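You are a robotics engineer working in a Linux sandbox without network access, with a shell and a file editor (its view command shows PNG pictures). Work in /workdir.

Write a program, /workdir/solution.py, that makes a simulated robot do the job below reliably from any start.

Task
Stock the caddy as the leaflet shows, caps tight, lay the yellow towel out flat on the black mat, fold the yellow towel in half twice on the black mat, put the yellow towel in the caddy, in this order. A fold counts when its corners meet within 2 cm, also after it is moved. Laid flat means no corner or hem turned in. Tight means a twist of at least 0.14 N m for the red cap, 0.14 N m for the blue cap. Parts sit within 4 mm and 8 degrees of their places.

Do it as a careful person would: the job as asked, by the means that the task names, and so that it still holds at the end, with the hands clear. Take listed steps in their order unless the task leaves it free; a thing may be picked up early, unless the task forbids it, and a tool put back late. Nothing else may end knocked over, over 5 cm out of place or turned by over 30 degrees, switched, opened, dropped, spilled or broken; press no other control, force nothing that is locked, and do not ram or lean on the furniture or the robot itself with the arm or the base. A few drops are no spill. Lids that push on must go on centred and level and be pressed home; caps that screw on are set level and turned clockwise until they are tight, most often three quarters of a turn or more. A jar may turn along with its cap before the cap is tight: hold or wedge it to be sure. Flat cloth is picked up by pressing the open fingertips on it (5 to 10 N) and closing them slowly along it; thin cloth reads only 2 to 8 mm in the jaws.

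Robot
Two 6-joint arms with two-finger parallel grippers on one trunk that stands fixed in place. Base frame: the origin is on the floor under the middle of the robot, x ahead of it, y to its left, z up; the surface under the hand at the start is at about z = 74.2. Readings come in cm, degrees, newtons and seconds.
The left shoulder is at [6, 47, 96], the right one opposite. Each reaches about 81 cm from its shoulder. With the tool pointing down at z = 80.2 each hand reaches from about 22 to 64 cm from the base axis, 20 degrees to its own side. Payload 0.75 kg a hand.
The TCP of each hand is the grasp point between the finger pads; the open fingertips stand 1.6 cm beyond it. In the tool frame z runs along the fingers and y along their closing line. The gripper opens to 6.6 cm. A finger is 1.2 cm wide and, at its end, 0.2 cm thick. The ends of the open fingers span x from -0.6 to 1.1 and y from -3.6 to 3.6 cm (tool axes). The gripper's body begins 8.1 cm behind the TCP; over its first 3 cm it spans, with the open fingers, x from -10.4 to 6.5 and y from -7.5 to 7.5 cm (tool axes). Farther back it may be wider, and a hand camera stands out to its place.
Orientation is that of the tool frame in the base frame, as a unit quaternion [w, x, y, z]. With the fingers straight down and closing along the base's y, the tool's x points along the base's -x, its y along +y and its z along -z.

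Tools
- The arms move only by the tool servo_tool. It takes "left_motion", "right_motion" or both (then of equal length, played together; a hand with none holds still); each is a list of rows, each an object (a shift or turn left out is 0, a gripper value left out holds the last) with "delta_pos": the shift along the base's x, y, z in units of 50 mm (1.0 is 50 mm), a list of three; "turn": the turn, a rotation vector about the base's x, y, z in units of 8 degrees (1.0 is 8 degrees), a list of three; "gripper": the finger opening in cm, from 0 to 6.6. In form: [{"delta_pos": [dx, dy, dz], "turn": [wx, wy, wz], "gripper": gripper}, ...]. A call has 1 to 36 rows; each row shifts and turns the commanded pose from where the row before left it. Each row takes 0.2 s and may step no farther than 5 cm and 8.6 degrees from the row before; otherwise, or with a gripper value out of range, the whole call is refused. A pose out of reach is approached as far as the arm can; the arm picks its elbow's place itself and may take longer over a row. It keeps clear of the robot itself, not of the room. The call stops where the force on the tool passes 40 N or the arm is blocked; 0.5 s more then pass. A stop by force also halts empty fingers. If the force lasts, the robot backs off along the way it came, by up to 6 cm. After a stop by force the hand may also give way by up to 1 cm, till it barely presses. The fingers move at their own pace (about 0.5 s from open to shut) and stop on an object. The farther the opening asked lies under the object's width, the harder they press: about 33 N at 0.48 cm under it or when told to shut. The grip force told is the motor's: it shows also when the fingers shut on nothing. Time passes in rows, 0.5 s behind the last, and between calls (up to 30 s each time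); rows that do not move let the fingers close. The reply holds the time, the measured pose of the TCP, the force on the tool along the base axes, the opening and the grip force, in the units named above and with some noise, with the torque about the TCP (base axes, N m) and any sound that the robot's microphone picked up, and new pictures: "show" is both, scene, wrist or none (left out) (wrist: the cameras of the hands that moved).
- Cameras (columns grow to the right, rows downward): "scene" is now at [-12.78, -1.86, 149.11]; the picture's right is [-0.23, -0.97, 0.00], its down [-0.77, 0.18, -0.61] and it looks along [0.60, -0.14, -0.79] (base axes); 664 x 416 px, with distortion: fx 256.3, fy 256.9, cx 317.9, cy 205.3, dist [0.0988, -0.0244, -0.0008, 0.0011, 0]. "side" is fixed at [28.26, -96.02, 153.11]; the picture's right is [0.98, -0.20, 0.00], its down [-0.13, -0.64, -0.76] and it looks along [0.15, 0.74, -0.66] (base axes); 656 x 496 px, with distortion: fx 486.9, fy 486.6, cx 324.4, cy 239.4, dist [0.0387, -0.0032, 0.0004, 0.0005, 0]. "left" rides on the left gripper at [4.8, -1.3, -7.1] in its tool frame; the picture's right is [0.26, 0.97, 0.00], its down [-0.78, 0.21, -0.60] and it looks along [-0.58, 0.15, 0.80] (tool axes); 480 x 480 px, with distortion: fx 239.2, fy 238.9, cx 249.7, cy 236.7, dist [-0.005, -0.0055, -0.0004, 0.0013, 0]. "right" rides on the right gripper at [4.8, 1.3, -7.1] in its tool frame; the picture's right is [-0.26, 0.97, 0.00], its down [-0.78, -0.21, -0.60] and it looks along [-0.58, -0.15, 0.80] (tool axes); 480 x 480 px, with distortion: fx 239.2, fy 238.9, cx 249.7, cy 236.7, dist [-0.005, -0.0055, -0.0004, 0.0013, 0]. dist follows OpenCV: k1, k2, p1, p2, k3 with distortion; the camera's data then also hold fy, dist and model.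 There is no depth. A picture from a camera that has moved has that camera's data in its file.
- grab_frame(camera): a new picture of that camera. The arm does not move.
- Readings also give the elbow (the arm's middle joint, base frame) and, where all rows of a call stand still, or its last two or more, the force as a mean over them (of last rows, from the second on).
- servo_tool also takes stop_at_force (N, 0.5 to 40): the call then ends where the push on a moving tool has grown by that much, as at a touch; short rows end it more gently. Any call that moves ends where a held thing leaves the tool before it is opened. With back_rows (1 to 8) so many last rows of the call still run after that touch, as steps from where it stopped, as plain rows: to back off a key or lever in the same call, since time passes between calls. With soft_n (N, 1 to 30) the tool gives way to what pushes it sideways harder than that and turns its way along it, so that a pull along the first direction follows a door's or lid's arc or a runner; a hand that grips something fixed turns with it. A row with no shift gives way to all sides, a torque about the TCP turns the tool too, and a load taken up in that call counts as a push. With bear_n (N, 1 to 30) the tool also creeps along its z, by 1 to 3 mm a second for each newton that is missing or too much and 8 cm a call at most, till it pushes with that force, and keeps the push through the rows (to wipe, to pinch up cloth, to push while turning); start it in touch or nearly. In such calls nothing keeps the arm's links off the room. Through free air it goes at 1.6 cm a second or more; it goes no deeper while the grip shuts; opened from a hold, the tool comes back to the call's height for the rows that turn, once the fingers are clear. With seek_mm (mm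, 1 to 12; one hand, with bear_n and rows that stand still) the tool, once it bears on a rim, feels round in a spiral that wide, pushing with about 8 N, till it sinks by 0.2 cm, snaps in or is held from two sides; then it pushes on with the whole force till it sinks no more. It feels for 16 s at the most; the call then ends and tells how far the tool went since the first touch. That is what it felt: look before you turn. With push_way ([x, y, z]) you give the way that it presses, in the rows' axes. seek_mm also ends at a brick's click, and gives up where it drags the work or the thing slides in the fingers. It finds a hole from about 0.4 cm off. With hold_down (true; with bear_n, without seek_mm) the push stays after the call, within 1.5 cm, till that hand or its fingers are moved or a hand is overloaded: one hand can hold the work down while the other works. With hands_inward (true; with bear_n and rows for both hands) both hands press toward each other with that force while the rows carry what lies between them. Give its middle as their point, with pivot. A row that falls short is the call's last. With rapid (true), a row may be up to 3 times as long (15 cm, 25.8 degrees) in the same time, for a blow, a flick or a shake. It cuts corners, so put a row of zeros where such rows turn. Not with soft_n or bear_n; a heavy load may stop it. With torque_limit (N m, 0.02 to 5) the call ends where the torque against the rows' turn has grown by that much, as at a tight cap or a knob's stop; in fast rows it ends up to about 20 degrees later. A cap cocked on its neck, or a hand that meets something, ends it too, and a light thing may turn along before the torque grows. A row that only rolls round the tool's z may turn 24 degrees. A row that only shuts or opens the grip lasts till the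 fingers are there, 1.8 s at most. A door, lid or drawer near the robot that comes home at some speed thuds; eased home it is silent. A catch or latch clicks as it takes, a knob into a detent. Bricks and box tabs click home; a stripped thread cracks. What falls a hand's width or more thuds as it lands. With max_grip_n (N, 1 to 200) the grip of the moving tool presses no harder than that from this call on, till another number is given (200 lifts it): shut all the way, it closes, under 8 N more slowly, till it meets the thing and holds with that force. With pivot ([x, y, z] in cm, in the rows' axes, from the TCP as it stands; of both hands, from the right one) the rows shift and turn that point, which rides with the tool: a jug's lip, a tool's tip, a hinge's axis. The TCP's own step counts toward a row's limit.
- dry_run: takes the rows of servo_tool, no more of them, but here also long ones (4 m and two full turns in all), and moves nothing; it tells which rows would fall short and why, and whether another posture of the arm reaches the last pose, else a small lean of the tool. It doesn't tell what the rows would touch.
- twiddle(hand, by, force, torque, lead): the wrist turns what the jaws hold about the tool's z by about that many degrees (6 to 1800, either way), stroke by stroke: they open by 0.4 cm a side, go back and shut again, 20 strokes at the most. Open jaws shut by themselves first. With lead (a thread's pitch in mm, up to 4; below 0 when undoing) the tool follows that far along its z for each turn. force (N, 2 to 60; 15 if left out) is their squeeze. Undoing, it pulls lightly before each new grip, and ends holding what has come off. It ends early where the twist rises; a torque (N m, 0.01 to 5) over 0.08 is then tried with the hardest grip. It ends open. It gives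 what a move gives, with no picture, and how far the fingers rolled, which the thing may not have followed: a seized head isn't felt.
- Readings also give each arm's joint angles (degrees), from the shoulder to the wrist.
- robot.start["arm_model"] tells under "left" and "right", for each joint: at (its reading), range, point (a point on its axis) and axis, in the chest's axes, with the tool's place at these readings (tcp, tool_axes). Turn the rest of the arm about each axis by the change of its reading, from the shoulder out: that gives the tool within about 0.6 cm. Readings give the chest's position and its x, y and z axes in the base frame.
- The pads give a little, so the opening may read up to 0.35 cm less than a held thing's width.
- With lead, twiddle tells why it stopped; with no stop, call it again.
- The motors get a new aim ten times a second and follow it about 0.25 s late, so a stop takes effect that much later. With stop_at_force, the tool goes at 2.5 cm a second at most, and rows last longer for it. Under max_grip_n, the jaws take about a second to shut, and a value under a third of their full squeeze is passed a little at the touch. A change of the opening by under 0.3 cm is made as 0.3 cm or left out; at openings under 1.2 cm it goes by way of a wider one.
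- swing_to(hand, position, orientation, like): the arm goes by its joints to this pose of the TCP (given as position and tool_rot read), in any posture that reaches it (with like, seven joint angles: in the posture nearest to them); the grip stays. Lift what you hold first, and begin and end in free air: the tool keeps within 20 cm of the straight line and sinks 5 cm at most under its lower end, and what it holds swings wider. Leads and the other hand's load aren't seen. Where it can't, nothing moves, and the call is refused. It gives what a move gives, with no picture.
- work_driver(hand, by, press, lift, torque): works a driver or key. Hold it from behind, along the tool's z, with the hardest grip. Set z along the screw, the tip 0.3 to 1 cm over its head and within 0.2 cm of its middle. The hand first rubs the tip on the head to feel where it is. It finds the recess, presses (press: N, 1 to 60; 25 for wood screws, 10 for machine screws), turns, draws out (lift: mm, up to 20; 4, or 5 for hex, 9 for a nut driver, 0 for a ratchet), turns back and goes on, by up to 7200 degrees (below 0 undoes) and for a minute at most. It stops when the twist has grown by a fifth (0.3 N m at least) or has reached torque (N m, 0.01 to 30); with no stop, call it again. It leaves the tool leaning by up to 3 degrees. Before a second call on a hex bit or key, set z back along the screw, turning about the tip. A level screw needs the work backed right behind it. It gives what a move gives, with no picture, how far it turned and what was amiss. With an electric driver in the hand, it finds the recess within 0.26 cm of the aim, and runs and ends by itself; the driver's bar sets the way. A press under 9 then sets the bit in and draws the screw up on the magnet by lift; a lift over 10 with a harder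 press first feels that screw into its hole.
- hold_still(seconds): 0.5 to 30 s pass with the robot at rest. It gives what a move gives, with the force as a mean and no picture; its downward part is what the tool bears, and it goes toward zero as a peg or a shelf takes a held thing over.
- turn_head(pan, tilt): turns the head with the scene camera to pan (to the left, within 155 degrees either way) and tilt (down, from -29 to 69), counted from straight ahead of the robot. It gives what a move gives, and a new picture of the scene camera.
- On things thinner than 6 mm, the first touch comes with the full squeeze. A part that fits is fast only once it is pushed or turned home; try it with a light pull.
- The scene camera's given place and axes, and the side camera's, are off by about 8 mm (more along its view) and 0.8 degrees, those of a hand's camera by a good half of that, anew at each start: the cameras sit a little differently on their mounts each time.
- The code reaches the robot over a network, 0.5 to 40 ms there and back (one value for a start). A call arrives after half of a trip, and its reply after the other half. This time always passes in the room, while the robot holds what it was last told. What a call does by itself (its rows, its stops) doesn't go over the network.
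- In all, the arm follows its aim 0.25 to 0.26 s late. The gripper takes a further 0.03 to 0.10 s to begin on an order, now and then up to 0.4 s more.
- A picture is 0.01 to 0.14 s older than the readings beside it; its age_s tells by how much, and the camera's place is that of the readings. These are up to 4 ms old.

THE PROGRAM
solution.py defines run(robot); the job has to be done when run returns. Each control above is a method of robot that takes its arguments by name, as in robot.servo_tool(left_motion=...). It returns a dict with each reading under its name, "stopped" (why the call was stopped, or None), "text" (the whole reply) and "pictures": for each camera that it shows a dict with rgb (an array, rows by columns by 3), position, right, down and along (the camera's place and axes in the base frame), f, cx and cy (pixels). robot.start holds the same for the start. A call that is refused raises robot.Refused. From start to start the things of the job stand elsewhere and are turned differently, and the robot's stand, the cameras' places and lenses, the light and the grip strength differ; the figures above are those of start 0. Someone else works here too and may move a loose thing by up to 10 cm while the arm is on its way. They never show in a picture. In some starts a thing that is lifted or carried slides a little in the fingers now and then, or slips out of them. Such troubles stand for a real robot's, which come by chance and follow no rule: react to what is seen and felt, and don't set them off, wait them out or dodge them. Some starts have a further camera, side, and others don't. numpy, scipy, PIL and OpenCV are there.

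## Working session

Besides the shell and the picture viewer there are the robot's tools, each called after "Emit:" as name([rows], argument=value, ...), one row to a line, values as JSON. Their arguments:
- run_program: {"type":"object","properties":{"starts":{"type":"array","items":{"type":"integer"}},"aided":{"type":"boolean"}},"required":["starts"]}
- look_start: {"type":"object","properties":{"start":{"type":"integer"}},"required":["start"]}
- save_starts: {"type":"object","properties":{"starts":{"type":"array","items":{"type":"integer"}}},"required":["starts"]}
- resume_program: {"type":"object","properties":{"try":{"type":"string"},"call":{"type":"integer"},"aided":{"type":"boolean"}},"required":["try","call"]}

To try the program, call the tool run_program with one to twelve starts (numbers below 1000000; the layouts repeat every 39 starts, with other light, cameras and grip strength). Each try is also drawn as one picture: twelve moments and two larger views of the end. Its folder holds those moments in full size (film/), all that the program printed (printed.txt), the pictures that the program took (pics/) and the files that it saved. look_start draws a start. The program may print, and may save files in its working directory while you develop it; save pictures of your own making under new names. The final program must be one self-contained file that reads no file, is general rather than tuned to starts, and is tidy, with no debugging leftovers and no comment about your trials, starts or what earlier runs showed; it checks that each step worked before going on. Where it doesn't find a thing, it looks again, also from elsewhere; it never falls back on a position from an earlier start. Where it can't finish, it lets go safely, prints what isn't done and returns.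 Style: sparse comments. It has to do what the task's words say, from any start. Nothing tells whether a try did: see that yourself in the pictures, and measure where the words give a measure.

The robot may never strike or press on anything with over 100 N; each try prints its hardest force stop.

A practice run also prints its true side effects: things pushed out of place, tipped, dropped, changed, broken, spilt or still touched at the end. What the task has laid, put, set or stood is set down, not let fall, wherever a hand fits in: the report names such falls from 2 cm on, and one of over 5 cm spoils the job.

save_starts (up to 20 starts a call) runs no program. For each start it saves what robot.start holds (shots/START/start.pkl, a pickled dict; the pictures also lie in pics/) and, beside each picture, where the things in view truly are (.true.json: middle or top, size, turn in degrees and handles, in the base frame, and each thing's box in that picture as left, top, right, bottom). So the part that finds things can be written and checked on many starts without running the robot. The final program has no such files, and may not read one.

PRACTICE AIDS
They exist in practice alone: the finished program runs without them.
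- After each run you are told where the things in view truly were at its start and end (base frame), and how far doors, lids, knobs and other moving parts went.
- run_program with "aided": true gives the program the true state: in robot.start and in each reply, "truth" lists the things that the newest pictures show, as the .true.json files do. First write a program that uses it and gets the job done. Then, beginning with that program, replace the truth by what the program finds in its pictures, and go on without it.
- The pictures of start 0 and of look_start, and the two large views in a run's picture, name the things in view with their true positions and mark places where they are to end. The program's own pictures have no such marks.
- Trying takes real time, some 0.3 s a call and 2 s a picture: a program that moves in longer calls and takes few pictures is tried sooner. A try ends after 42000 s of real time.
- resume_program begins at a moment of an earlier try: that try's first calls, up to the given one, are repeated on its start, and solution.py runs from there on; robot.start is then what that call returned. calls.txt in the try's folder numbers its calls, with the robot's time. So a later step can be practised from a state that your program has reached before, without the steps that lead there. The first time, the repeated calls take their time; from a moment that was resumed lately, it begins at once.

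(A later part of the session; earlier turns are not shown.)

```bash
cd /workdir && cat src/50_cloth.py
```

```text
# ---------------------------------------------------------------- the towel

TOWEL = 32.0
CLOTH = MAT_TOP + 0.2
NIPPED, RELEASE, CLOSEST = 0.06, 2.2, 23.0
STEPS = {1: 0.12, 2: 0.45}
TABLETOP = Chart((16, -72), (76, 58), 0.25)


class Shape:
    """The towel's outline, seen from above."""

    def __init__(self, chart, contour):
        self.cell = chart.cell
        self.rim = np.column_stack([chart.low + contour[:, 0, ::-1] * chart.cell, np.full(len(contour), CLOTH)])
        self.inside = chart.xy[cv2.drawContours(np.zeros(chart.xy.shape[:2], np.uint8), [contour], 0, 1, -1) > 0]
        self.area, self.middle = len(self.inside) * chart.cell ** 2, at_height(self.inside.mean(0), CLOTH)

    def around(self, point, radius=3.5):
        """The bearing into the cloth from a point of its rim, and the angle that it fills there."""
        near = self.inside[np.linalg.norm(self.inside - point[:2], axis=1) < radius]
        return bearing(near.mean(0) - point[:2]), 360 * len(near) * self.cell ** 2 / (math.pi * radius ** 2)

    def entry(self, point, way):
        """Where the line through `point` along the bearing `way` enters the cloth."""
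        offsets = self.rim - point
        aside = abs(offsets @ heading(way + 90))
        depths = offsets[aside < aside.min() + 0.6] @ heading(way)
        return point + np.median(depths[depths < depths.min() + 1.5]) * heading(way)

    def squared(self, point, way):
        """Where the two edges cross that meet near `point`; a corner itself may be curled."""
        for side in (1, -1, 1):
            along, across = way + 45 * side, way - 45 * side
            point = point + (self.entry(point + 3 * heading(across), along) - point) @ heading(along) * heading(along)
        return point

    def centred(self, point, way):
        """A tip, shifted sideways to the middle of the cloth just behind it."""
        offsets = (self.inside - point[:2]) @ np.array([heading(way)[:2], heading(way + 90)[:2]]).T
        behind = offsets[(abs(offsets[:, 0] - 2) < 0.8) & (abs(offsets[:, 1]) < 5), 1]
        return point + behind.sum() / max(len(behind), 1) * heading(way + 90)

    def tip(self, way, near=None, within=4.0):
        """The point of the rim that lies farthest back against the bearing `way`."""
        depth = self.rim @ heading(way)
        if near is not None:
            depth = depth + 3 * np.maximum(np.linalg.norm(self.rim - near, axis=1) - within, 0)
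        return self.rim[depth.argmin()]

    def corners(self):
        """Near right, far right, far left and near left, and the bearing of the sides that run ahead."""
        ahead = wrap(cv2.minAreaRect(self.rim[:, :2].astype(np.float32))[2], 90)
        return [self.tip(ahead + 45 + 90 * k) for k in range(4)], ahead

    def stray(self, corners):
        """How far the rim strays from the quadrilateral."""
        polygon = np.array(corners, np.float32)[:, :2].copy()
        return max(abs(cv2.pointPolygonTest(polygon, (float(x), float(y)), True)) for x, y, _ in self.rim)


def spot_towel(view, chart=TABLETOP):
    hue = chart.lay(view, view.share["yellow"], CLOTH) > 0.5
    if hue.sum() * chart.cell ** 2 < 3:
        return None
    paint = chart.lay(view, view.field["yellow"], CLOTH)
    mask = (hue & (paint > 0.3 * np.median(paint[hue]))).astype(np.uint8)
    return Shape(chart, max(cv2.findContours(mask, cv2.RETR_EXTERNAL, cv2.CHAIN_APPROX_NONE)[0], key=cv2.contourArea))


class Hold:
    """A pinch at a point of the rim: at a "tip", a "square" corner or an "edge". `way` leads from there into the cloth.

    The inner finger stands `depth` in along the bearing `into`; the outer one pushes the rim up against it."""

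    def __init__(self, point, way, kind="tip", into=None, depth=2.8, aside=0.0, yaw=None, layers=1, lean=6):
        self.point, self.way, self.kind, self.lean = point, way, kind, lean
        self.into = way if into is None else into
        self.yaw = self.into + 90 if yaw is None else yaw
        self.grip, self.opening, self.step = depth * heading(self.into) + aside, depth + 0.9, STEPS[layers]

    def deepen(self):
        self.grip, self.opening, self.step = self.grip + 0.6 * heading(self.into), self.opening + 0.8, self.step + 0.12

    def dip(self, opening):
        """The tilt that has the outer finger on the mat while the inner one stands on the layers."""
        return min(math.degrees(self.step / opening), 12)

    def middle(self):
        return self.point + self.grip - self.opening / 2 * heading(self.into)

    def standing(self, arm):
        return arm.standing(at_height(self.middle(), MAT_TOP), self.yaw, self.lean, self.into, self.dip(self.opening))

    def pose(self, arm):
        pose = self.standing(arm)[0]
        if pose is None:
            raise Failure(f"the {arm.name} hand can't reach the towel")
        return pose

    def find(self, view, within=3.5):
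        shape = spot_towel(view, Chart(self.point - 9, self.point + 9, 0.1))
        if shape is None:
            raise Failure("the towel is not where it was")
        point = shape.entry(self.point, self.way) if self.kind == "edge" else shape.tip(self.way, self.point, within)
        if self.kind == "square":
            point = min(shape.squared(point, self.way), point, key=lambda one: span(one, point) > 2)
        if self.kind == "bunch":
            point = shape.centred(point, self.way)
        if span(point, self.point) > within + 2:
            raise Failure("the towel is not where it was")
        note("find", self.kind, point, point - self.point, wrap(shape.around(point)[0] - self.way), shape.around(point)[1])  #dbg
        self.point = point


class Tuck(Hold):
    """A pinch that closes across the way into the cloth, and gathers all layers into a ridge."""

    def __init__(self, point, way, kind, depth, opening, lean=6):
        super().__init__(point, way, kind, depth=depth, yaw=way, lean=lean)
        self.opening = opening

    def deepen(self):
        self.grip, self.opening = self.grip + 0.5 * heading(self.way), min(self.opening + 0.8, WIDE_OPEN)

    def dip(self, opening):
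        return 0

    def middle(self):
        return self.point + self.grip


def fingertips(arm):
    return arm.pose.at(TIP)


class Folder:
    def __init__(self, rig, mat):
        self.rig, self.mat = rig, mat
        self.near = mat.p[0] - MAT_SIZE[0] / 2
        self.held, self.slants, self.tried = {}, {}, []

    def holding(self, arm, point, turn):
        return arm.facing(point, 0, turn, TIP, self.slants.get(arm, 0 * UP))

    def survey(self):
        shape = self.rig.search(spot_towel, "towel")
        report("survey", shape)  #dbg
        return shape

    def glance(self):
        shape = spot_towel(self.rig.overview())
        if shape is None:
            raise Failure("the towel is not in sight")
        report("glance", shape)  #dbg
        return shape

    def sweep(self, ways, dips, width, force, steps):
        """Bears down and takes the jaws to `width`, while the finger on the side that `ways` points to stands still."""
        rig, left = self.rig, steps
        while left > 0:
            rows = {}
            for arm, way in ways.items():
                side = arm.pose.R[:, 1] * np.sign(arm.pose.R[:, 1] @ heading(way))
                roll = np.cross(side, UP) * np.clip(dips[arm] - math.degrees(side[2]), -8, 8) / steps
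                side = at_height(side, 0)
                widths = np.linspace(arm.width, max(width, 1.3), left + 1).tolist() + [0.0] * (width == 0)
                shift, out = side * (arm.width - width) / 2, heading(arm.outward(arm.read.p))
                slack = at_height(arm.read.p - arm.aim.p + 0.15 * unit(shift) + 0.4 * out * np.clip(2 * unit(shift) @ out, -1, 1), 0)
                rows[arm] = [{"delta_pos": (slack / 5).tolist()}, {"delta_pos": [0, 0, 0]}] + [
                    {"delta_pos": (side * (before - after) / 10).tolist(), "turn": (roll / 8 * (after > 0)).tolist(), "gripper": after}
                    for before, after in zip(widths, widths[1:])] + [{"gripper": width}]
                arm.aim = arm.aim.nudged(np.r_[slack + shift, left * roll])
            was = {arm: fingertips(arm) + arm.width / 2 * heading(way) for arm, way in ways.items()}  #dbg
            reply = rig.play(rows, bear_n=force, push_way=DOWN, max_grip_n=200)
            note("sweep", *(arm.width for arm in ways), "anchor slid", *(fingertips(arm) + arm.width / 2 * heading(way) - was[arm] for arm, way in ways.items()), (reply["stopped"] or "")[:60])  #dbg
            left = left - 1 if reply["stopped"] and any(abs(arm.width - width) > 0.9 for arm in ways) else 0

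    def gather(self, arms):
        for _ in range(3):
            if self.rig.jaws(arms, 0, 0, bear_n=7, push_way=DOWN, max_grip_n=200)["stopped"] is None:
                return

    def touch(self, goals, force):
        self.rig.steer({arm: goal.raised(3) for arm, goal in goals.items()}, step=2.0)
        self.rig.descend(goals, 1.4, 0.5)
        self.rig.press(goals, force, 4)
        note("pressed", *(arm.pose.to(goal)[:3] for arm, goal in goals.items()), *(fingertips(arm) for arm in goals))  #dbg

    def pinch(self, holds):
        rig, missing = self.rig, dict(holds)
        self.slants = {arm: slant for arm, slant in self.slants.items() if arm in self.held}
        for _ in range(3):
            rig.travel({arm: hold.pose(arm).raised(7) for arm, hold in missing.items()}, 88, grip=WIDE_OPEN)
            for arm, hold in missing.items():
                hold.find(rig.look(arm))
            rig.play({arm: [{"gripper": hold.opening}] for arm, hold in missing.items()})
            self.touch({arm: hold.pose(arm) for arm, hold in missing.items()}, 7)
            grips = {arm: hold.grip + at_height(fingertips(arm) - hold.middle(), 0) for arm, hold in missing.items()}
            if any(isinstance(hold, Tuck) for hold in missing.values()):
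                self.gather(missing)
            else:
                self.sweep({arm: hold.into for arm, hold in missing.items()}, {arm: hold.dip(2.0) for arm, hold in missing.items()}, 0, 6, 3)
            for arm in missing: snap(rig, arm, "shut")  #dbg
            lifted = {arm: [arm.pose.raised(3)] for arm in missing}
            for _ in range(2):
                with suppress(Failure):
                    rig.move(lifted, step=0.8)
                    break
            for arm, hold in list(missing.items()):
                note("grip", grips[arm], arm.width, LOG[-1]["reply"][arm.name + "_finger_force"])  #dbg
                if NIPPED < arm.width < 1.4:
                    missing.pop(arm).grip = grips[arm]
                    self.held[arm] = fingertips(arm), wrap(bearing(arm.pose.R[:, 1]) - 90 - arm.outward(hold.point))
                else:
                    hold.deepen()
            if not missing:
                return
        raise Failure("the towel doesn't come into the fingers")

    def iron(self, strokes):
        """For each (corner, bearing, distance): one finger holds the cloth that far behind the corner, the other wipes it out."""
        goals = {arm: arm.standing(at_height(corner - distance * heading(way), MAT_TOP), way - 90 * arm.side, into=way, dip=1.5)[0]
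                 for arm, (corner, way, distance) in strokes.items()}
        self.rig.travel({arm: goal.raised(5) for arm, goal in goals.items()}, 82, grip=0)
        self.touch(goals, 2)
        for arm in goals: snap(self.rig, arm, "anchored")  #dbg
        self.sweep({arm: way + 180 for arm, (_, way, _) in strokes.items()}, dict.fromkeys(goals, -1.5), WIDE_OPEN, 2, 7)
        for arm in goals: snap(self.rig, arm, "swept")  #dbg
        self.rig.move({arm: [arm.pose.raised(7)] for arm in goals}, step=2.0)
        for arm in goals: snap(self.rig, arm, "ironed")  #dbg

    def lead(self, ways, step=3.0):
        """Leads the fingertips that hold the towel along straight legs, given as (point, yaw)."""
        paths = {arm: [] for arm in ways}
        for stops in zip(*ways.values()):
            excess = sum(heading(arm.outward(point)) * max(norm(point - arm.shoulder) - FULL_REACH, 0)
                         for arm, (point, _) in zip(ways, stops))
            stops = [(point - excess, yaw) for point, yaw in stops]
            turns = {arm: self.held[arm][1] if yaw is None else np.clip(wrap(yaw - arm.outward(point)), -150, 150)
                     for arm, (point, yaw) in zip(ways, stops)}
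            count = max(1, *(math.ceil(max(norm(point - self.held[arm][0]) / step, abs(turns[arm] - self.held[arm][1]) / 40))
                             for arm, (point, _) in zip(ways, stops)))
            for arm, (point, _) in zip(ways, stops):
                (start, was), turn = self.held[arm], turns[arm]
                paths[arm] += [self.holding(arm, start + (point - start) * k, was + (turn - was) * k)
                               for k in np.arange(1, count + 1) / count]
                self.held[arm] = point, turn
        self.rig.move(paths, step=4.9)
        note("led", *(fingertips(arm) for arm in ways), *(arm.width for arm in self.held))  #dbg
        if not all(NIPPED < arm.width < 1.4 for arm in self.held):
            raise Failure("the towel is not in the fingers")

    def release(self, *arms, at=None, rise=0.4, lift=7.0):
        rig = self.rig
        goals = {arm: self.holding(arm, at_height((at or {}).get(arm, self.held[arm][0]), MAT_TOP + rise), self.held[arm][1])
                 for arm in arms}
        rig.descend(goals, 0.8, 0.0)
        if at:
            rig.settle(goals, 0.3, 2)
        for arm in arms: snap(rig, arm, "down")  #dbg
        rig.jaws(arms, RELEASE)
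        note("open", *(fingertips(arm) - goal.at(TIP) for arm, goal in goals.items()))  #dbg
        for arm in arms:
            del self.held[arm]
        self.guide({arm: goal.at(TIP) + lift * UP for arm, goal in goals.items()})
        for arm in arms: snap(rig, arm, "freed")  #dbg

    def guide(self, points):
        """Takes empty fingertips to these points and keeps the way that they face."""
        self.rig.steer({arm: self.holding(arm, point, wrap(bearing(arm.pose.R[:, 1]) - 90 - arm.outward(point)))
                        for arm, point in points.items()}, step=2.0)

    def drop(self):
        """After a failure: whatever is still held is lowered onto the table and let go."""
        for arm in self.held:
            self.held[arm] = fingertips(arm), self.held[arm][1]
        for arm in [arm for arm in self.held if arm.width < NIPPED]:
            del self.held[arm]
        if self.held:
            spots = {arm: vec(np.clip(point[0], self.near + 12, self.near + 24), arm.side * np.clip(arm.side * point[1], 4, 24), CLOTH + 3)
                     for arm, (point, _) in self.held.items()}
            self.rig.travel({arm: arm.facing(spot, 4, self.held[arm][1], TIP) for arm, spot in spots.items()}, 84)
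            self.held = {arm: (spot, self.held[arm][1]) for arm, spot in spots.items()}
            self.release(*self.held)
        self.rig.jaws(self.rig.arms, 3.0)
< truncated lines 287-311 >
... * bend - 2 * rim[-1][0], step, hold))
            note("beside", rim[-1], bend, options[-1][0])  #dbg
        return min(options)[2]

    def hang(self, start, way, length, body, square=True):
        """Lifts the towel by both hands and hangs it taut over `start`, across `way`; `square` turns the pads along it."""
        left, right = (self.held[arm][0] for arm in self.rig.arms)
        line, across, apart = bearing(left - right), wrap(way, 180) + 90, np.clip(span(left, right) - 1, CLOSEST, 27.5)
        swing, rise, ways = wrap(across - line), 0.375 * (left + right) + 0.25 * body, {}
        for arm, (point, turn) in self.held.items():
            yaw, outward = arm.outward(point) + turn, arm.outward(start + heading(across) * arm.side * apart / 2)
            change = swing + square * wrap(line - yaw, 180)
            change -= 180 * np.sign(yaw + change - outward) * (abs(yaw + change - outward) > 175)
            note("hang", arm.name, turn, change - swing, swing, yaw + change - outward)  #dbg
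            self.slants[arm] = 3 * (apart - 27.5) * arm.side * heading(across)
            ways[arm] = [(at_height(rise + (start - rise) * k, CLOTH + height) + heading(line + swing * k) * arm.side * apart / 2,
                          yaw + (0.2 + 0.8 * k) * change) for k, height in ((0, 15), (0.3, length), (0.65, length + 4), (1, length + 4))]
        self.lead(ways, 4.0)
        self.stretch(heading(across))

    def stretch(self, across):
        """Parts the hands till the towel holds them back, then eases off."""
        left, right = arms = self.rig.arms
        for _ in range(11):
            self.rig.command({arm: [arm.aim.shifted(0.8 * arm.side * across)] for arm in arms})
            lag = (left.aim.p - left.read.p - right.aim.p + right.read.p) @ across
            note("stretch", span(fingertips(left), fingertips(right)), lag)  #dbg
            if lag > 2.1:
                break
        middle, apart = (self.held[left][0] + self.held[right][0]) / 2, span(fingertips(left), fingertips(right)) - 0.5 * lag - 0.3
        self.lead({arm: [(middle + across * arm.side * max(apart, CLOSEST) / 2, None)] for arm in arms})
        snap(self.rig, None, "hang")  #dbg

    def shake(self, way):
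        aims = {arm: arm.aim for arm in self.held}
        self.rig.command({arm: [aim.shifted(by * heading(way)) for by in (-7, -7, 1, -7, 1, 1, 0, 0, 0, 0)] for arm, aim in aims.items()},
                         step=14, rapid=True)

    def lay(self, start, way, length, drag):
        """Lays the hanging towel down from `start` along the bearing `way`, and draws it that way all the while."""
        middle = sum(point for point, _ in self.held.values()) / 2
        legs = [(length * k * (2 - k) + drag * k, max(length * (1 - k), 2)) for k in (0.02, 0.15, 0.3, 0.5, 0.7, 0.85, 1)]
        ways = {arm: [(at_height(point - middle + start + by * heading(way), CLOTH + height), arm.outward(point) + turn) for by, height in legs]
                for arm, (point, turn) in self.held.items()}
        self.lead(ways, 2.5)
        return {arm: stops[-1][0] for arm, stops in ways.items()}

    def lay_away(self, body):
        start = vec(self.near + 3, 0, CLOTH)
        self.hang(start, 0, TOWEL - 1, body)
        if OPT["shake"]: self.shake(180)  #dbg
        self.lay(start, 0, TOWEL - 1, min(6, 35 - start[0]))

    def lay_out(self, body):
        """Lays the towel toward the robot onto the mat."""
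        start = vec(self.near + TOWEL + 9, np.clip(-13, self.mat.p[1] - 4, self.mat.p[1] + 4.3), CLOTH)
        self.hang(start, 180, TOWEL - 1, body)
        if OPT["shake"]: self.shake(0)  #dbg
        self.release(*self.rig.arms, at=self.lay(start, 180, TOWEL - 1, 6.5), rise=0.8, lift=5)

    def first_hold(self, shape):
        options = []
        for point in shape.rim[::4]:
            way, angle = shape.around(point)
            arm = min(self.rig.arms, key=lambda one: span(point, one.shoulder))
            cost = angle + 6 * max(span(point, arm.shoulder) - 58, 0) + 60 * sum(span(point, other) < 3 for other in self.tried)
            options.append((cost - 4 * span(point, shape.middle), len(options), arm, point, way))
        arm, point, way = min(options)[2:]
        self.tried.append(point)
        return arm, Tuck(point, way, "tip", 2.2, 4.4)

    def spread(self, shape):
        """Gets two neighbouring corners into the hands, and lays the towel open by them."""
        rig = self.rig
        arm, hold = self.first_hold(shape)
        for swaps in range(4):
            other = rig.arms[arm is rig.left]
            self.pinch({arm: hold})
            shape, tail = self.trail(arm, hold)
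            if swaps and norm(fingertips(arm) - tail) > 42 - 3 * swaps:
                break
            self.lead({arm: [(vec(self.near + 14, 26 * arm.side, CLOTH + 2), None)]})
            self.release(arm)
            rig.park(arm)
            way = shape.around(tail)[0]
            arm, hold = other, Hold(tail, way, yaw=way + 90 * other.side)
        else:
            raise Failure("no corner of the towel is found")
        self.pinch({other: self.beside(other, shape, tail)})
        start, way = vec(self.near + 5, 7 * other.side, CLOTH), -12 * other.side
        self.hang(start, way, 0.8 * TOWEL, shape.middle, square=False)
        self.lay(start, way, 0.8 * TOWEL, 4)
        self.release(other)
        rig.park(other)
        shape = self.glance()
        corner = shape.tip(way)
        note("second", corner, *shape.around(corner), norm(corner - fingertips(arm)))  #dbg
        if not CLOSEST < norm(corner - fingertips(arm)) < TOWEL + 5:
            raise Failure("the towel doesn't open")
        way = shape.around(corner)[0]
        self.pinch({other: Hold(corner, way, yaw=way - 90 * other.side)})
        self.lay_away(shape.middle)
        self.release(*rig.arms, rise=0.9, lift=5)

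    def hems(self, corners, ahead, yaws):
        return {arm: Hold(corner, ahead - 45 * arm.side, "square", ahead, 2.4, 1.2 * heading(ahead - 90 * arm.side), ahead + yaw)
                for arm, corner, yaw in zip(self.rig.arms, (corners[3], corners[0]), yaws)}

    def on_mat(self, corners):
        return all((abs(self.mat.local(corner)[:2]) < vec(*MAT_SIZE) / 2 + 0.4).all() for corner in corners)

    def flatten(self):
        """Gives the corners and the bearing of the towel, once it lies flat on the mat."""
        lays = 0
        for rounds_left in range(OPT["rounds"], -1, -1):
            try:
                shape = self.survey()
                corners, ahead = shape.corners()
                sides, diagonals = ([span(corners[k - step], corners[k]) for k in range(4)] for step in (1, 2))
                note("state", shape.area, ahead, vec(*sides), vec(*diagonals[:2]), vec(*(shape.around(c)[1] for c in corners)), shape.stray(corners), self.on_mat(corners))  #dbg
                flat = min(sides) > TOWEL - 2 and min(diagonals) > 1.34 * TOWEL and shape.stray(corners) < 1.4 and shape.area > 0.99 * TOWEL ** 2
                if flat and self.on_mat(corners) and abs(ahead) < 12:
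                    return corners, ahead
                if not rounds_left:
                    break
                holds = self.hems(corners, ahead, (-90, 90))
                reached = all(hold.standing(arm)[1] < 60 for arm, hold in holds.items())
                if sides[0] < TOWEL - 5 or shape.area < 0.7 * TOWEL ** 2 or not reached or lays == 4:
                    lays = 0
                    self.spread(shape)
                    continue
                self.pinch(holds)
                lays += 1
                if sides[0] < TOWEL - 2.5 or lays == 3:
                    self.lay_away(shape.middle)
                    self.release(*holds, rise=0.9, lift=5)
                elif lays == 2:
                    self.lay_away(shape.middle)
                    self.lay_out(vec(self.near + 20, 0, CLOTH))
                else:
                    self.lay_out(shape.middle)
            except Failure as failure:
                note("FAIL", failure)  #dbg
                self.drop()
        raise Failure("the towel doesn't come to lie flat")

    def folded(self, sizes):
        """Gives the corners and the bearing of the towel, if it lies on the mat as a rectangle of these sides."""
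        shape = self.survey()
        corners, ahead = shape.corners()
        sides = vec(*(span(corners[k - 1], corners[k]) for k in range(4)))
        note("folded", shape.area, ahead, sides, shape.stray(corners), *(corner[:2] for corner in corners))  #dbg
        if abs(sides - np.tile(sizes, 2)).max() > 3.5 or shape.stray(corners) > 2.5 or not self.on_mat(corners):
            raise Failure("the fold is not even")
        return corners, ahead

    def drape(self, holds, angle, line):
        """Hangs the towel and turns it by `angle`, draws its lower half onto the mat with the hem at `line`,
        and brings the held edge back onto that hem. So the held corners need not turn over."""
        middle, turn, ways, marks = sum(hold.point for hold in holds.values()) / 2, rot(0, 0, angle), {}, {}
        for arm, hold in holds.items():
            was, ahead = heading(hold.into), heading(hold.into + angle)
            depth = hold.grip @ was
            length, offset = TOWEL + 1.4 - depth, hold.point + hold.grip - depth * was - middle
            start, end = middle + 14 * was, line - 7 * ahead
            legs = [(-7, length + 3)] * 3 + [(-6, length - 0.5), (3, length - 3), (11, length - 6.5), (22, 16.5),
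                                             (20, 12), (15, 12), (6.5, 6)]
            ways[arm] = [(middle + offset + 6 * was + 14 * UP, hold.yaw)]
            ways[arm] += [(start + (end - start) * k + rot(0, 0, k * angle) @ offset + (length + 3) * UP, hold.yaw + k * angle)
                          for k in (0, 0.25, 0.5, 0.75)]
            ways[arm] += [(line + turn @ offset + by * ahead + height * UP, hold.yaw + angle) for by, height in legs]
            marks[arm] = Hold(line + turn @ (hold.point - middle), hold.way + angle)
        self.lead({arm: stops[:8] for arm, stops in ways.items()}, 3.0)
        snap(self.rig, None, "hang")  #dbg
        self.lead({arm: stops[8:13] for arm, stops in ways.items()}, 2.0)
        snap(self.rig, None, "drawn")  #dbg
        self.lead({arm: stops[13:] for arm, stops in ways.items()}, 2.0)
        snap(self.rig, None, "over")  #dbg
        for arm, mark in marks.items():
            mark.find(self.rig.look(arm))
        one, other = (mark.point for mark in marks.values())
        first, second = (hold.point for hold in holds.values())
        turn = rot(0, 0, bearing(one - other) - bearing(first - second))
        ends = {arm: (one + other) / 2 + turn @ (hold.point + hold.grip - 0.9 * heading(hold.into) - middle) for arm, hold in holds.items()}
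        note("ends", *ends.values())  #dbg
        self.lead({arm: [(at_height(end, CLOTH + 2.2), ways[arm][-1][1])] for arm, end in ends.items()}, 1.5)
        self.release(*holds, at=ends, rise=0.9, lift=5.0)

    def fold_once(self, corners, ahead):
        """Leaves a strip that runs ahead, with the corners on its right."""
        holds = self.hems(corners, ahead, (-90, -90))
        self.pinch(holds)
        line = vec(max(self.near + 18, 44), min(self.mat.p[1] + 4.3, -17), CLOTH)
        self.drape(holds, 90 - ahead, line)

    def fold_again(self, corners, ahead):
        """Takes the near end of the strip over onto the far one. The hands work close together, so they lean apart."""
        left, right = self.rig.arms
        along, across = heading(ahead), heading(ahead + 90)
        holds = {right: Hold(corners[0], ahead + 45, "square", ahead, 3.3, 2.6 * across, ahead + 90, 2),
                 left: Hold(corners[3], ahead - 45, "tip", ahead, 2.4, -1.0 * across, ahead - 90, 2, 33)}
        self.pinch({right: holds[right]})
        self.lead({right: [(at_height(self.held[right][0], CLOTH + 4), None)]})
        snap(self.rig, right, "lifted")  #dbg
        self.slants[right] = 34 * across
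        self.lead({right: [(at_height(self.held[right][0], CLOTH + 3), ahead + 90)]})
        self.rig.steer({right: self.holding(right, *self.held[right])})
        snap(self.rig, right, "leant")  #dbg
        self.pinch({left: holds[left]})
        self.slants[left] = -self.slants[right]
        draw = (max(self.near + 5, 33) - np.mean(corners, 0)[0]) * along
        marks = {left: Hold(corners[2] + draw, ahead - 135), right: Hold(corners[1] + draw, ahead + 135)}
        spine = np.mean(corners, 0) + draw
        starts = {arm: at_height(hold.point + hold.grip, CLOTH) for arm, hold in holds.items()}
        legs = [(-10.5, 10.5), (-5, 12), (1, 12), (TOWEL / 2 - 6, 5.5)]
        ways = {arm: [(start + ((spine - start) @ along + by) * along + height * UP, holds[arm].yaw) for by, height in legs]
                for arm, start in starts.items()}
        self.lead({arm: stops[:1] for arm, stops in ways.items()}, 2.0)
        snap(self.rig, None, "drawn")  #dbg
        self.lead({arm: stops[1:] for arm, stops in ways.items()}, 2.0)
        snap(self.rig, None, "over")  #dbg
        ends = {}
        for arm, mark in marks.items():
            mark.find(self.rig.look(arm))
            ends[arm] = mark.point + 0.65 * holds[arm].grip @ across * across - 1.5 * along
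            note("end", mark.point, holds[arm].grip, ends[arm])  #dbg
        self.lead({arm: [(at_height(end, CLOTH + 3), holds[arm].yaw)] for arm, end in ends.items()}, 1.5)
        self.release(*holds, at=ends, rise=1.3, lift=5.0)
        self.guide({arm: fingertips(arm) + vec(0, 10 * arm.side, 4) for arm in holds})

    def stow(self, corners, ahead, bay):
        """Carries the towel by all four corners at once, and lays it down along a diagonal of the bay."""
        arm, way, length = self.rig.right, ahead + 135, 20.0
        self.pinch({arm: Tuck(corners[1], way, "bunch", 2.3, WIDE_OPEN, -3)})
        start, slope = self.held[arm][0], bay.R @ heading(-45)
        yaw = arm.outward(start) + self.held[arm][1] + wrap(bearing(-slope) - way)
        self.lead({arm: [(at_height(start + 1.5 * heading(way), CLOTH + 8), None)]}, 2.0)
        snap(self.rig, arm, "peeled")  #dbg
        self.lead({arm: [(at_height(start + 7 * heading(way), CLOTH + length + 7), None), (bay.p - 10.5 * slope + (length + 7) * UP, yaw)]
                   + [(bay.p - 10.5 * slope + (length + 2) * UP, yaw)] * 2}, 2.0)
        snap(self.rig, None, "hang")  #dbg
        self.lead({arm: [(bay.p + by * slope + height * UP, yaw)
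                         for by, height in ((-9.5, length), (-3, length - 2.5), (3, length - 7), (7, 6), (8, 2.5))]}, 1.5)
        self.release(arm, rise=0.8)
        shape = self.survey()
        note("stowed", shape.area, bay.local(shape.middle), abs(bay.local(shape.rim)[:, :2]).max())  #dbg
        if abs(bay.local(shape.middle)[:2]).max() > 5 or shape.area < 0.14 * TOWEL ** 2:
            raise Failure("the towel doesn't lie in the caddy")
```

```bash
cd /workdir && cat src/90_main.py dev/foot.py src/30_rig.py
```

```text
# ---------------------------------------------------------------- the job

def fold_and_stow(folder, stocker):
    for tries_left in range(OPT["tries"])[::-1]:
        try:
            folder.fold_once(*folder.flatten())
            folder.fold_again(*folder.folded((TOWEL / 2, TOWEL)))
            folder.stow(*folder.folded((TOWEL / 2, TOWEL / 2)), stocker.bay())
            return
        except Failure as failure:
            note("FAIL", failure)  #dbg
            folder.drop()
            if not tries_left:
                raise


def run(robot):
    rig, undone = Rig(robot), ["stocking the caddy", "laying out, folding and stowing the towel"]
    try:
        mat = rig.calibrate()
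        choose(rig)  #dbg
        stocker = Stocker(rig, mat)
        stocker.stock()
        undone.pop(0)
        fold_and_stow(Folder(rig, mat), stocker)
        print("Done.")
    except (Failure, robot.Refused) as failure:
        print(f"Not done: {', '.join(undone)} ({failure}).")
    with suppress(Failure, robot.Refused):
        rig.park(*rig.arms)


# ---- development harness
import pickle, traceback, time as _time
LOG, TRUTH, NOTES = [], {}, []
np.set_printoptions(suppress=True, precision=2, linewidth=200)
def _fmt(a):
    if isinstance(a, (float, np.floating)): return '%.2f' % a
    if isinstance(a, np.ndarray) and a.ndim == 1: return '[' + ' '.join('%.2f' % x for x in a) + ']'
    return str(a).replace('\n', ' ')
def note(*a):
    NOTES.append('%d %s' % (len(LOG) - 1, ' '.join(map(_fmt, a))))
    if ECHO: print(NOTES[-1])
ECHO = False
def truth(name, key):
    return np.array(TRUTH[name][key], float) if name in TRUTH and key in TRUTH[name] else np.full(3, np.nan)
def _tn(part): return part.colour + (' cap' if part.kind == 'cap' else ' sample bottle')
def foot_of(part): return truth(_tn(part), 'centre') - part.height / 2 * UP
def well_of(part): return at_height(truth('black mat', 'top') + vec(7.97, -36.5 + (5.79 if part.colour == 'red' else -5.79), 0), CADDY_TOP)
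def yaws(part): return 'yaw cap %s bottle %s tilt %s' % (truth(part.colour + ' cap', 'yaw'), truth(part.colour + ' sample bottle', 'yaw'), truth(part.colour + ' cap', 'tilt'))
OPT = {"rounds": 7, "tries": 1, "shake": 0}
def choose(rig):
    rng = np.random.default_rng(int(abs(rig.left.offsets[5]) * 1e6))
    OPT.update(shake=int(rng.integers(2)))
    note("OPT", OPT)
def towel():
    t = TRUTH.get('yellow towel', {})
    return 'open %s top %s own %s' % (t.get('lies_open'), t.get('top_z'), str(t.get('own_corners')).replace(' ', ''))
def report(tag, shape): note('@' + tag, shape.area, towel())
def snap(rig, arm, tag):
    rig.picture(arm.name if arm else 'scene')
    if not arm:
        try: rig.picture('side')
        except Exception: pass
    note('@' + tag, arm.name if arm else '', towel())
class _Tap:
    def __init__(self, robot):
        self._r, self.Refused, self.start = robot, robot.Refused, robot.start
        self._keep('start', {}, robot.start)
    def _keep(self, name, args, reply):
        r = dict(reply); r['pictures'] = {c: {k: v for k, v in p.items() if k != 'rgb'} for c, p in reply.get('pictures', {}).items()}
        LOG.append({'call': name, 'args': args, 'reply': r, 'real': _time.time()})
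        for t in reply.get('truth') or []: TRUTH[t['name']] = t
    def __getattr__(self, name):
        def call(**args):
            reply = getattr(self._r, name)(**args); self._keep(name, args, reply); return reply
        return call
_run = run
def run(robot):
    try:
        _run(_Tap(robot))
    except Exception:
        note('EXC', traceback.format_exc()); print(traceback.format_exc()[-330:])
    finally:
        if not ECHO:
            pickle.dump(LOG, open('log.pkl', 'wb')); open('notes.txt', 'w').write('\n'.join(NOTES) + '\n')
# ---------------------------------------------------------------- the robot

def camera_pose(picture):
    axes = np.column_stack([picture["right"], picture["down"], picture["along"]])
    return Pose(vec(*picture["position"]), Rotation.from_matrix(axes).as_matrix())


class Arm:
    """`read` and `aim` are poses as the motors count them; all others are true poses."""

    def __init__(self, name, side):
        self.name, self.side, self.shoulder = name, side, vec(6, 47 * side, 96)
        self.offsets, self.drift = np.zeros(6), np.zeros(6)
        self.mount = self.cast = self.read = self.aim = self.width = None
        self.parked = Pose(vec(22, 54 * side, 106), tool(15 * side))

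    def joints(self, pose):
        wrist = pose.p - HAND * pose.R[:, 2] - self.shoulder
        d = min(norm(wrist), UPPER_ARM + FOREARM - 1e-6)
        inner = math.degrees(math.acos((UPPER_ARM ** 2 + d * d - FOREARM ** 2) / (2 * UPPER_ARM * d)))
        bend = math.degrees(math.acos((d * d - UPPER_ARM ** 2 - FOREARM ** 2) / (2 * UPPER_ARM * FOREARM)))
        upper = math.degrees(math.atan2(math.hypot(*wrist[:2]), wrist[2])) - inner
        hand = (rot(0, 0, bearing(wrist)) @ rot(0, upper + bend, 0)).T @ pose.R
        roll, pitch = bearing(hand[:, 2]), math.degrees(math.acos(np.clip(hand[2, 2], -1, 1)))
        if abs(roll) > 90:
            roll, pitch = wrap(roll + 180), -pitch
        twist = bearing(((rot(0, 0, roll) @ rot(0, pitch, 0)).T @ hand)[:, 0])
        return vec(bearing(wrist), upper - UPPER_ARM_BEND, bend + UPPER_ARM_BEND, roll, pitch, twist)

    def forward(self, q):
        upper, fore = (rot(0, 0, q[0]) @ rot(0, angle, 0) for angle in (q[1] + UPPER_ARM_BEND, q[1] + q[2]))
        R = fore @ rot(0, 0, q[3]) @ rot(0, q[4], 0) @ rot(0, 0, q[5])
        return Pose(self.shoulder + UPPER_ARM * upper[:, 2] + FOREARM * fore[:, 2] + HAND * R[:, 2], R)

    @property
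    def pose(self):
        return self.forward(self.joints(self.read) + self.offsets)

    def reaches(self, pose):
        q, body = self.joints(pose), pose.at(BODY)
        clear = not (body[:, [0, 2]] < PLATFORM).all(1).any()
        return clear and -95 < q[1] < 66 and 32 < q[2] < 165 and 12 < q[4] < 120 and abs(q[5]) < 165

    def outward(self, point):
        return bearing(point - self.shoulder)

    def facing(self, point, lean=0.0, turn=0.0, local=0 * TIP, slant=0 * UP):
        """The pose with `local` at `point` and the least lean, from `lean` on, that is in reach."""
        way = self.outward(point)
        for angle in np.arange(lean, 100, 2.0):
            tilt = slant + angle * heading(way)
            pose = placing(local, point, rot(*np.cross(tilt, UP)) @ tool(way + turn))
            if self.reaches(pose):
                return pose
        raise Failure(f"the {self.name} hand can't reach that far")

    def standing(self, point, yaw, best=6, into=0.0, dip=0.0):
        """The pose with both fingertips at `point` that faces as nearly `yaw` as the reach allows, and its cost.

        It is tilted by `dip`, so that the finger toward the bearing `into` stands higher than the other."""
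        options = [(abs(wrap(turn, 180)) + 0.8 * abs(lean - best) + 20 * (abs(turn) > 90), turn, lean)
                   for turn in range(-180, 180, 10) for lean in range(-30, 37, 3)
                   if abs(wrap(yaw + turn - self.outward(point))) < 150]
        for cost, turn, lean in sorted(options):
            pose = placing(TIP, point, rot(*dip * heading(into - 90)) @ tool(yaw + turn, lean))
            if self.reaches(pose) and self.reaches(pose.raised(7)):
                return pose, cost
        return None, math.inf


class Rig:
    def __init__(self, robot):
        self.robot = robot
        self.arms = self.left, self.right = Arm("left", 1), Arm("right", -1)
        self.scene_error, self.scene_cast = np.zeros(6), None
        self.note(robot.start)
        for arm in self.arms:
            arm.aim = arm.read

    def note(self, reply):
        for arm in self.arms:
            w, x, y, z = reply[arm.name + "_tool_rot"]
            arm.read = Pose(vec(*reply[arm.name + "_position"]), Rotation.from_quat([x, y, z, w]).as_matrix())
            arm.width = reply[arm.name + "_grip_width"]
        return reply

    def play(self, rows, **options):
        count = len(next(iter(rows.values())))
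        for first in range(0, count, 36):
            motions = {arm.name + "_motion": rows[arm][first:first + 36] for arm in rows}
            reply = self.note(self.robot.servo_tool(**motions, **options))
            LOG[-1]["aim"] = {arm.name: tuple(arm.aim) for arm in self.arms}  #dbg
            if reply["stopped"]:
                break
        for arm in rows:
            if reply["stopped"] or f"{arm.name} hand out of reach" in reply["text"]:
                note("RESYNC", arm.name, reply["stopped"] or [s for s in reply["text"].split("\n") if "out of reach" in s])  #dbg
                arm.aim = arm.read
            elif "bear_n" in options:
                arm.aim = Pose(at_height(arm.aim.p, arm.read.p[2]), arm.aim.R)
        return reply

    def command(self, paths, step=4.5, grip=None, **options):
        """Takes the arms, in step with each other, through poses as the motors count them."""
        rows = {arm: [] for arm in paths}
        for goals in zip(*paths.values()):
            legs = [(goal.p - arm.aim.p, rotvec(goal.R @ arm.aim.R.T)) for arm, goal in zip(paths, goals)]
            sweep = 24.0 if options.get("rapid") else 8.4
            count = max(max(1, math.ceil(norm(shift) / step), math.ceil(norm(turn) / sweep)) for shift, turn in legs)
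            for arm, goal, (shift, turn) in zip(paths, goals, legs):
                row = {"delta_pos": (shift / count / 5).tolist(), "turn": (turn / count / 8).tolist()}
                if grip is not None:
                    row["gripper"] = grip
                rows[arm] += [row] * count
                way = arm.joints(goal) - arm.joints(arm.aim)
                arm.aim, arm.drift = goal, np.clip(arm.drift + way / (JOINT_SLACK + 0.01), -1, 1)
        reply = self.play(rows, **options)
        if reply["stopped"] and not {"bear_n", "torque_limit", "stop_at_force"} & set(options):
            raise Failure(reply["stopped"])
        return reply

    def move(self, paths, **options):
        return self.command({arm: [arm.forward(arm.joints(pose) - arm.offsets) for pose in path]
                             for arm, path in paths.items()}, **options)

    def steer(self, goals, **options):
        """Moves each joint by what is left of its way, and by its slack where it turns round."""
        aims = {}
        for arm, goal in goals.items():
            way = arm.joints(goal) - arm.offsets - arm.joints(arm.read)
            slack = JOINT_SLACK * (np.sign(way) - arm.drift) * 0.6 * (abs(way) > 0.15)
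            aims[arm] = [arm.forward(arm.joints(arm.aim) + way + slack)]
        return self.command(aims, **options)

    def descend(self, goals, *rises):
        for rise in rises:
            if rise == rises[-1] or any(arm.pose.p[2] > goal.p[2] + rise + 0.2 for arm, goal in goals.items()):
                self.steer({arm: goal.raised(rise) for arm, goal in goals.items()}, step=2.0)

    def settle(self, goals, tolerance, tries=3):
        for _ in range(tries):
            if max(norm(goal.p - arm.pose.p) for arm, goal in goals.items()) > tolerance:
                self.steer(goals)

    def travel(self, goals, height, **options):
        """Up, across at no less than `height`, and down."""
        paths = {}
        for arm, goal in goals.items():
            start, end = (pose.raised(max(height - pose.p[2], 0)) for pose in (arm.pose, goal))
            start, end = (pose if arm.reaches(pose) else arm.facing(pose.p) for pose in (start, end))
            middle = Pose((start.p + end.p) / 2, arm.forward((arm.joints(start) + arm.joints(end)) / 2).R)
            paths[arm] = [start, middle, end, goal, goal]
        self.move(paths, **options)
        for arm in goals:
            arm.aim = arm.aim.nudged(0.5 * arm.aim.to(arm.read))

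    def jaws(self, arms, *widths, **options):
        return self.play({arm: [{"gripper": float(width)} for width in widths] for arm in arms}, **options)

    def press(self, arms, force, rows, **options):
        return self.play({arm: [{"delta_pos": [0, 0, 0]}] * rows for arm in arms}, bear_n=force, push_way=DOWN, **options)

    def park(self, *arms, **options):
        goals = {arm: arm.parked for arm in arms if norm(arm.pose.p - arm.parked.p) > 4}
        if goals:
            self.travel(goals, 96, **options)

    def picture(self, camera):
        return self.robot.grab_frame(camera=camera)["pictures"][camera]

    def look(self, arm, hide_fingers=True):
        view = View(self.picture(arm.name), arm.pose.carry(arm.mount), arm.cast)
        if hide_fingers:
            view.hide_fingers(arm.pose, arm.width)
        return view

    def overview(self):
        picture = self.picture("scene")
        return View(picture, camera_pose(picture).nudged(self.scene_error), self.scene_cast)

    def search(self, find, name):
        """Looks over the worktop from the head, then from the hands, till find(view) gives something."""
        self.park(*self.arms)
        found = find(self.overview())
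        for arm, y in ((self.left, 30), (self.left, 8), (self.right, -18), (self.right, -48)):
            if found is None:
                self.travel({arm: arm.facing(vec(40, y, 106))}, 96)
                found = find(self.look(arm))
                self.park(arm)
        if found is None:
            raise Failure(f"the {name} is not in sight")
        return found

    def calibrate(self):
        """Finds the mat, and from its edges how far the joints and the cameras are off."""
        self.move({arm: [arm.pose.raised(8), arm.parked] for arm in self.arms}, grip=WIDE_OPEN)
        for pan, tilt in ((-25, 40), (15, 40), (-6, 48))[::-1]:
            picture = self.note(self.robot.turn_head(pan=pan, tilt=tilt))["pictures"]["scene"]
            self.scene_cast = colour_cast(picture["rgb"])
            scene = View(picture, camera_pose(picture), self.scene_cast)
            mat = spot_mat(scene)
            if mat:
                break
        else:
            raise Failure("the black mat is not in sight")
        shots = [shot for arm in self.arms for shot in self.shots_of_mat(arm, mat)]

        def model(x):
            placed = upright(mat.p + vec(x[0], x[1], 0), x[2])
            edges = mat_edges(scene, placed, scene.pose.nudged(x[3:9]))
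            for arm, q, view in shots:
                offsets = x[9:15] if arm is self.left else x[15:21]
                edges += mat_edges(view, placed, arm.forward(q + offsets).carry(arm.mount))
            return edges

        spread = [2, 2, 1.5] + [0.9] * 6 + [0.7, 1, 1, 1.5, 1.5, 4] * 2
        x, quality = fit_edges(model, spread, (40, 30, 20, 12, 7, 4, 3))
        note("cal", x, quality, mat.p + vec(x[0], x[1], 0) - truth("black mat", "top"))  #dbg
        self.scene_error, self.left.offsets, self.right.offsets = x[3:9], x[9:15], x[15:21]
        return upright(mat.p + vec(x[0], x[1], 0), x[2])

    def shots_of_mat(self, arm, mat):
        taken = []
        for swing, turn, z in ((-8, 20, 101), (10, -20, 95), (0, 0, 90)):
            way = heading(arm.outward(mat.p) + swing * arm.side)
            point = at_height(arm.shoulder + way * min(span(mat.p, arm.shoulder) - 8, 50), z)
            self.travel({arm: arm.facing(point, -8, turn * arm.side)}, 96)
            taken.append((arm.read, self.picture(arm.name)))
        self.park(arm)
        read, picture = taken[0]
        rgb = np.mean([shot["rgb"] for _, shot in taken], 0).astype(np.uint8)
        arm.cast = colour_cast(np.vstack([shot["rgb"] for _, shot in taken]))
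        arm.mount = fit_mount(View({**picture, "rgb": rgb}, read.relative(camera_pose(picture)), arm.cast), arm.width)
        note("mount", arm.name, arm.mount.p)  #dbg
        shots = []
        for read, picture in taken:
            view = View(picture, read.carry(arm.mount), arm.cast)
            view.hide_fingers(read, arm.width)
            shots.append((arm, arm.joints(read), view))
        return shots
```

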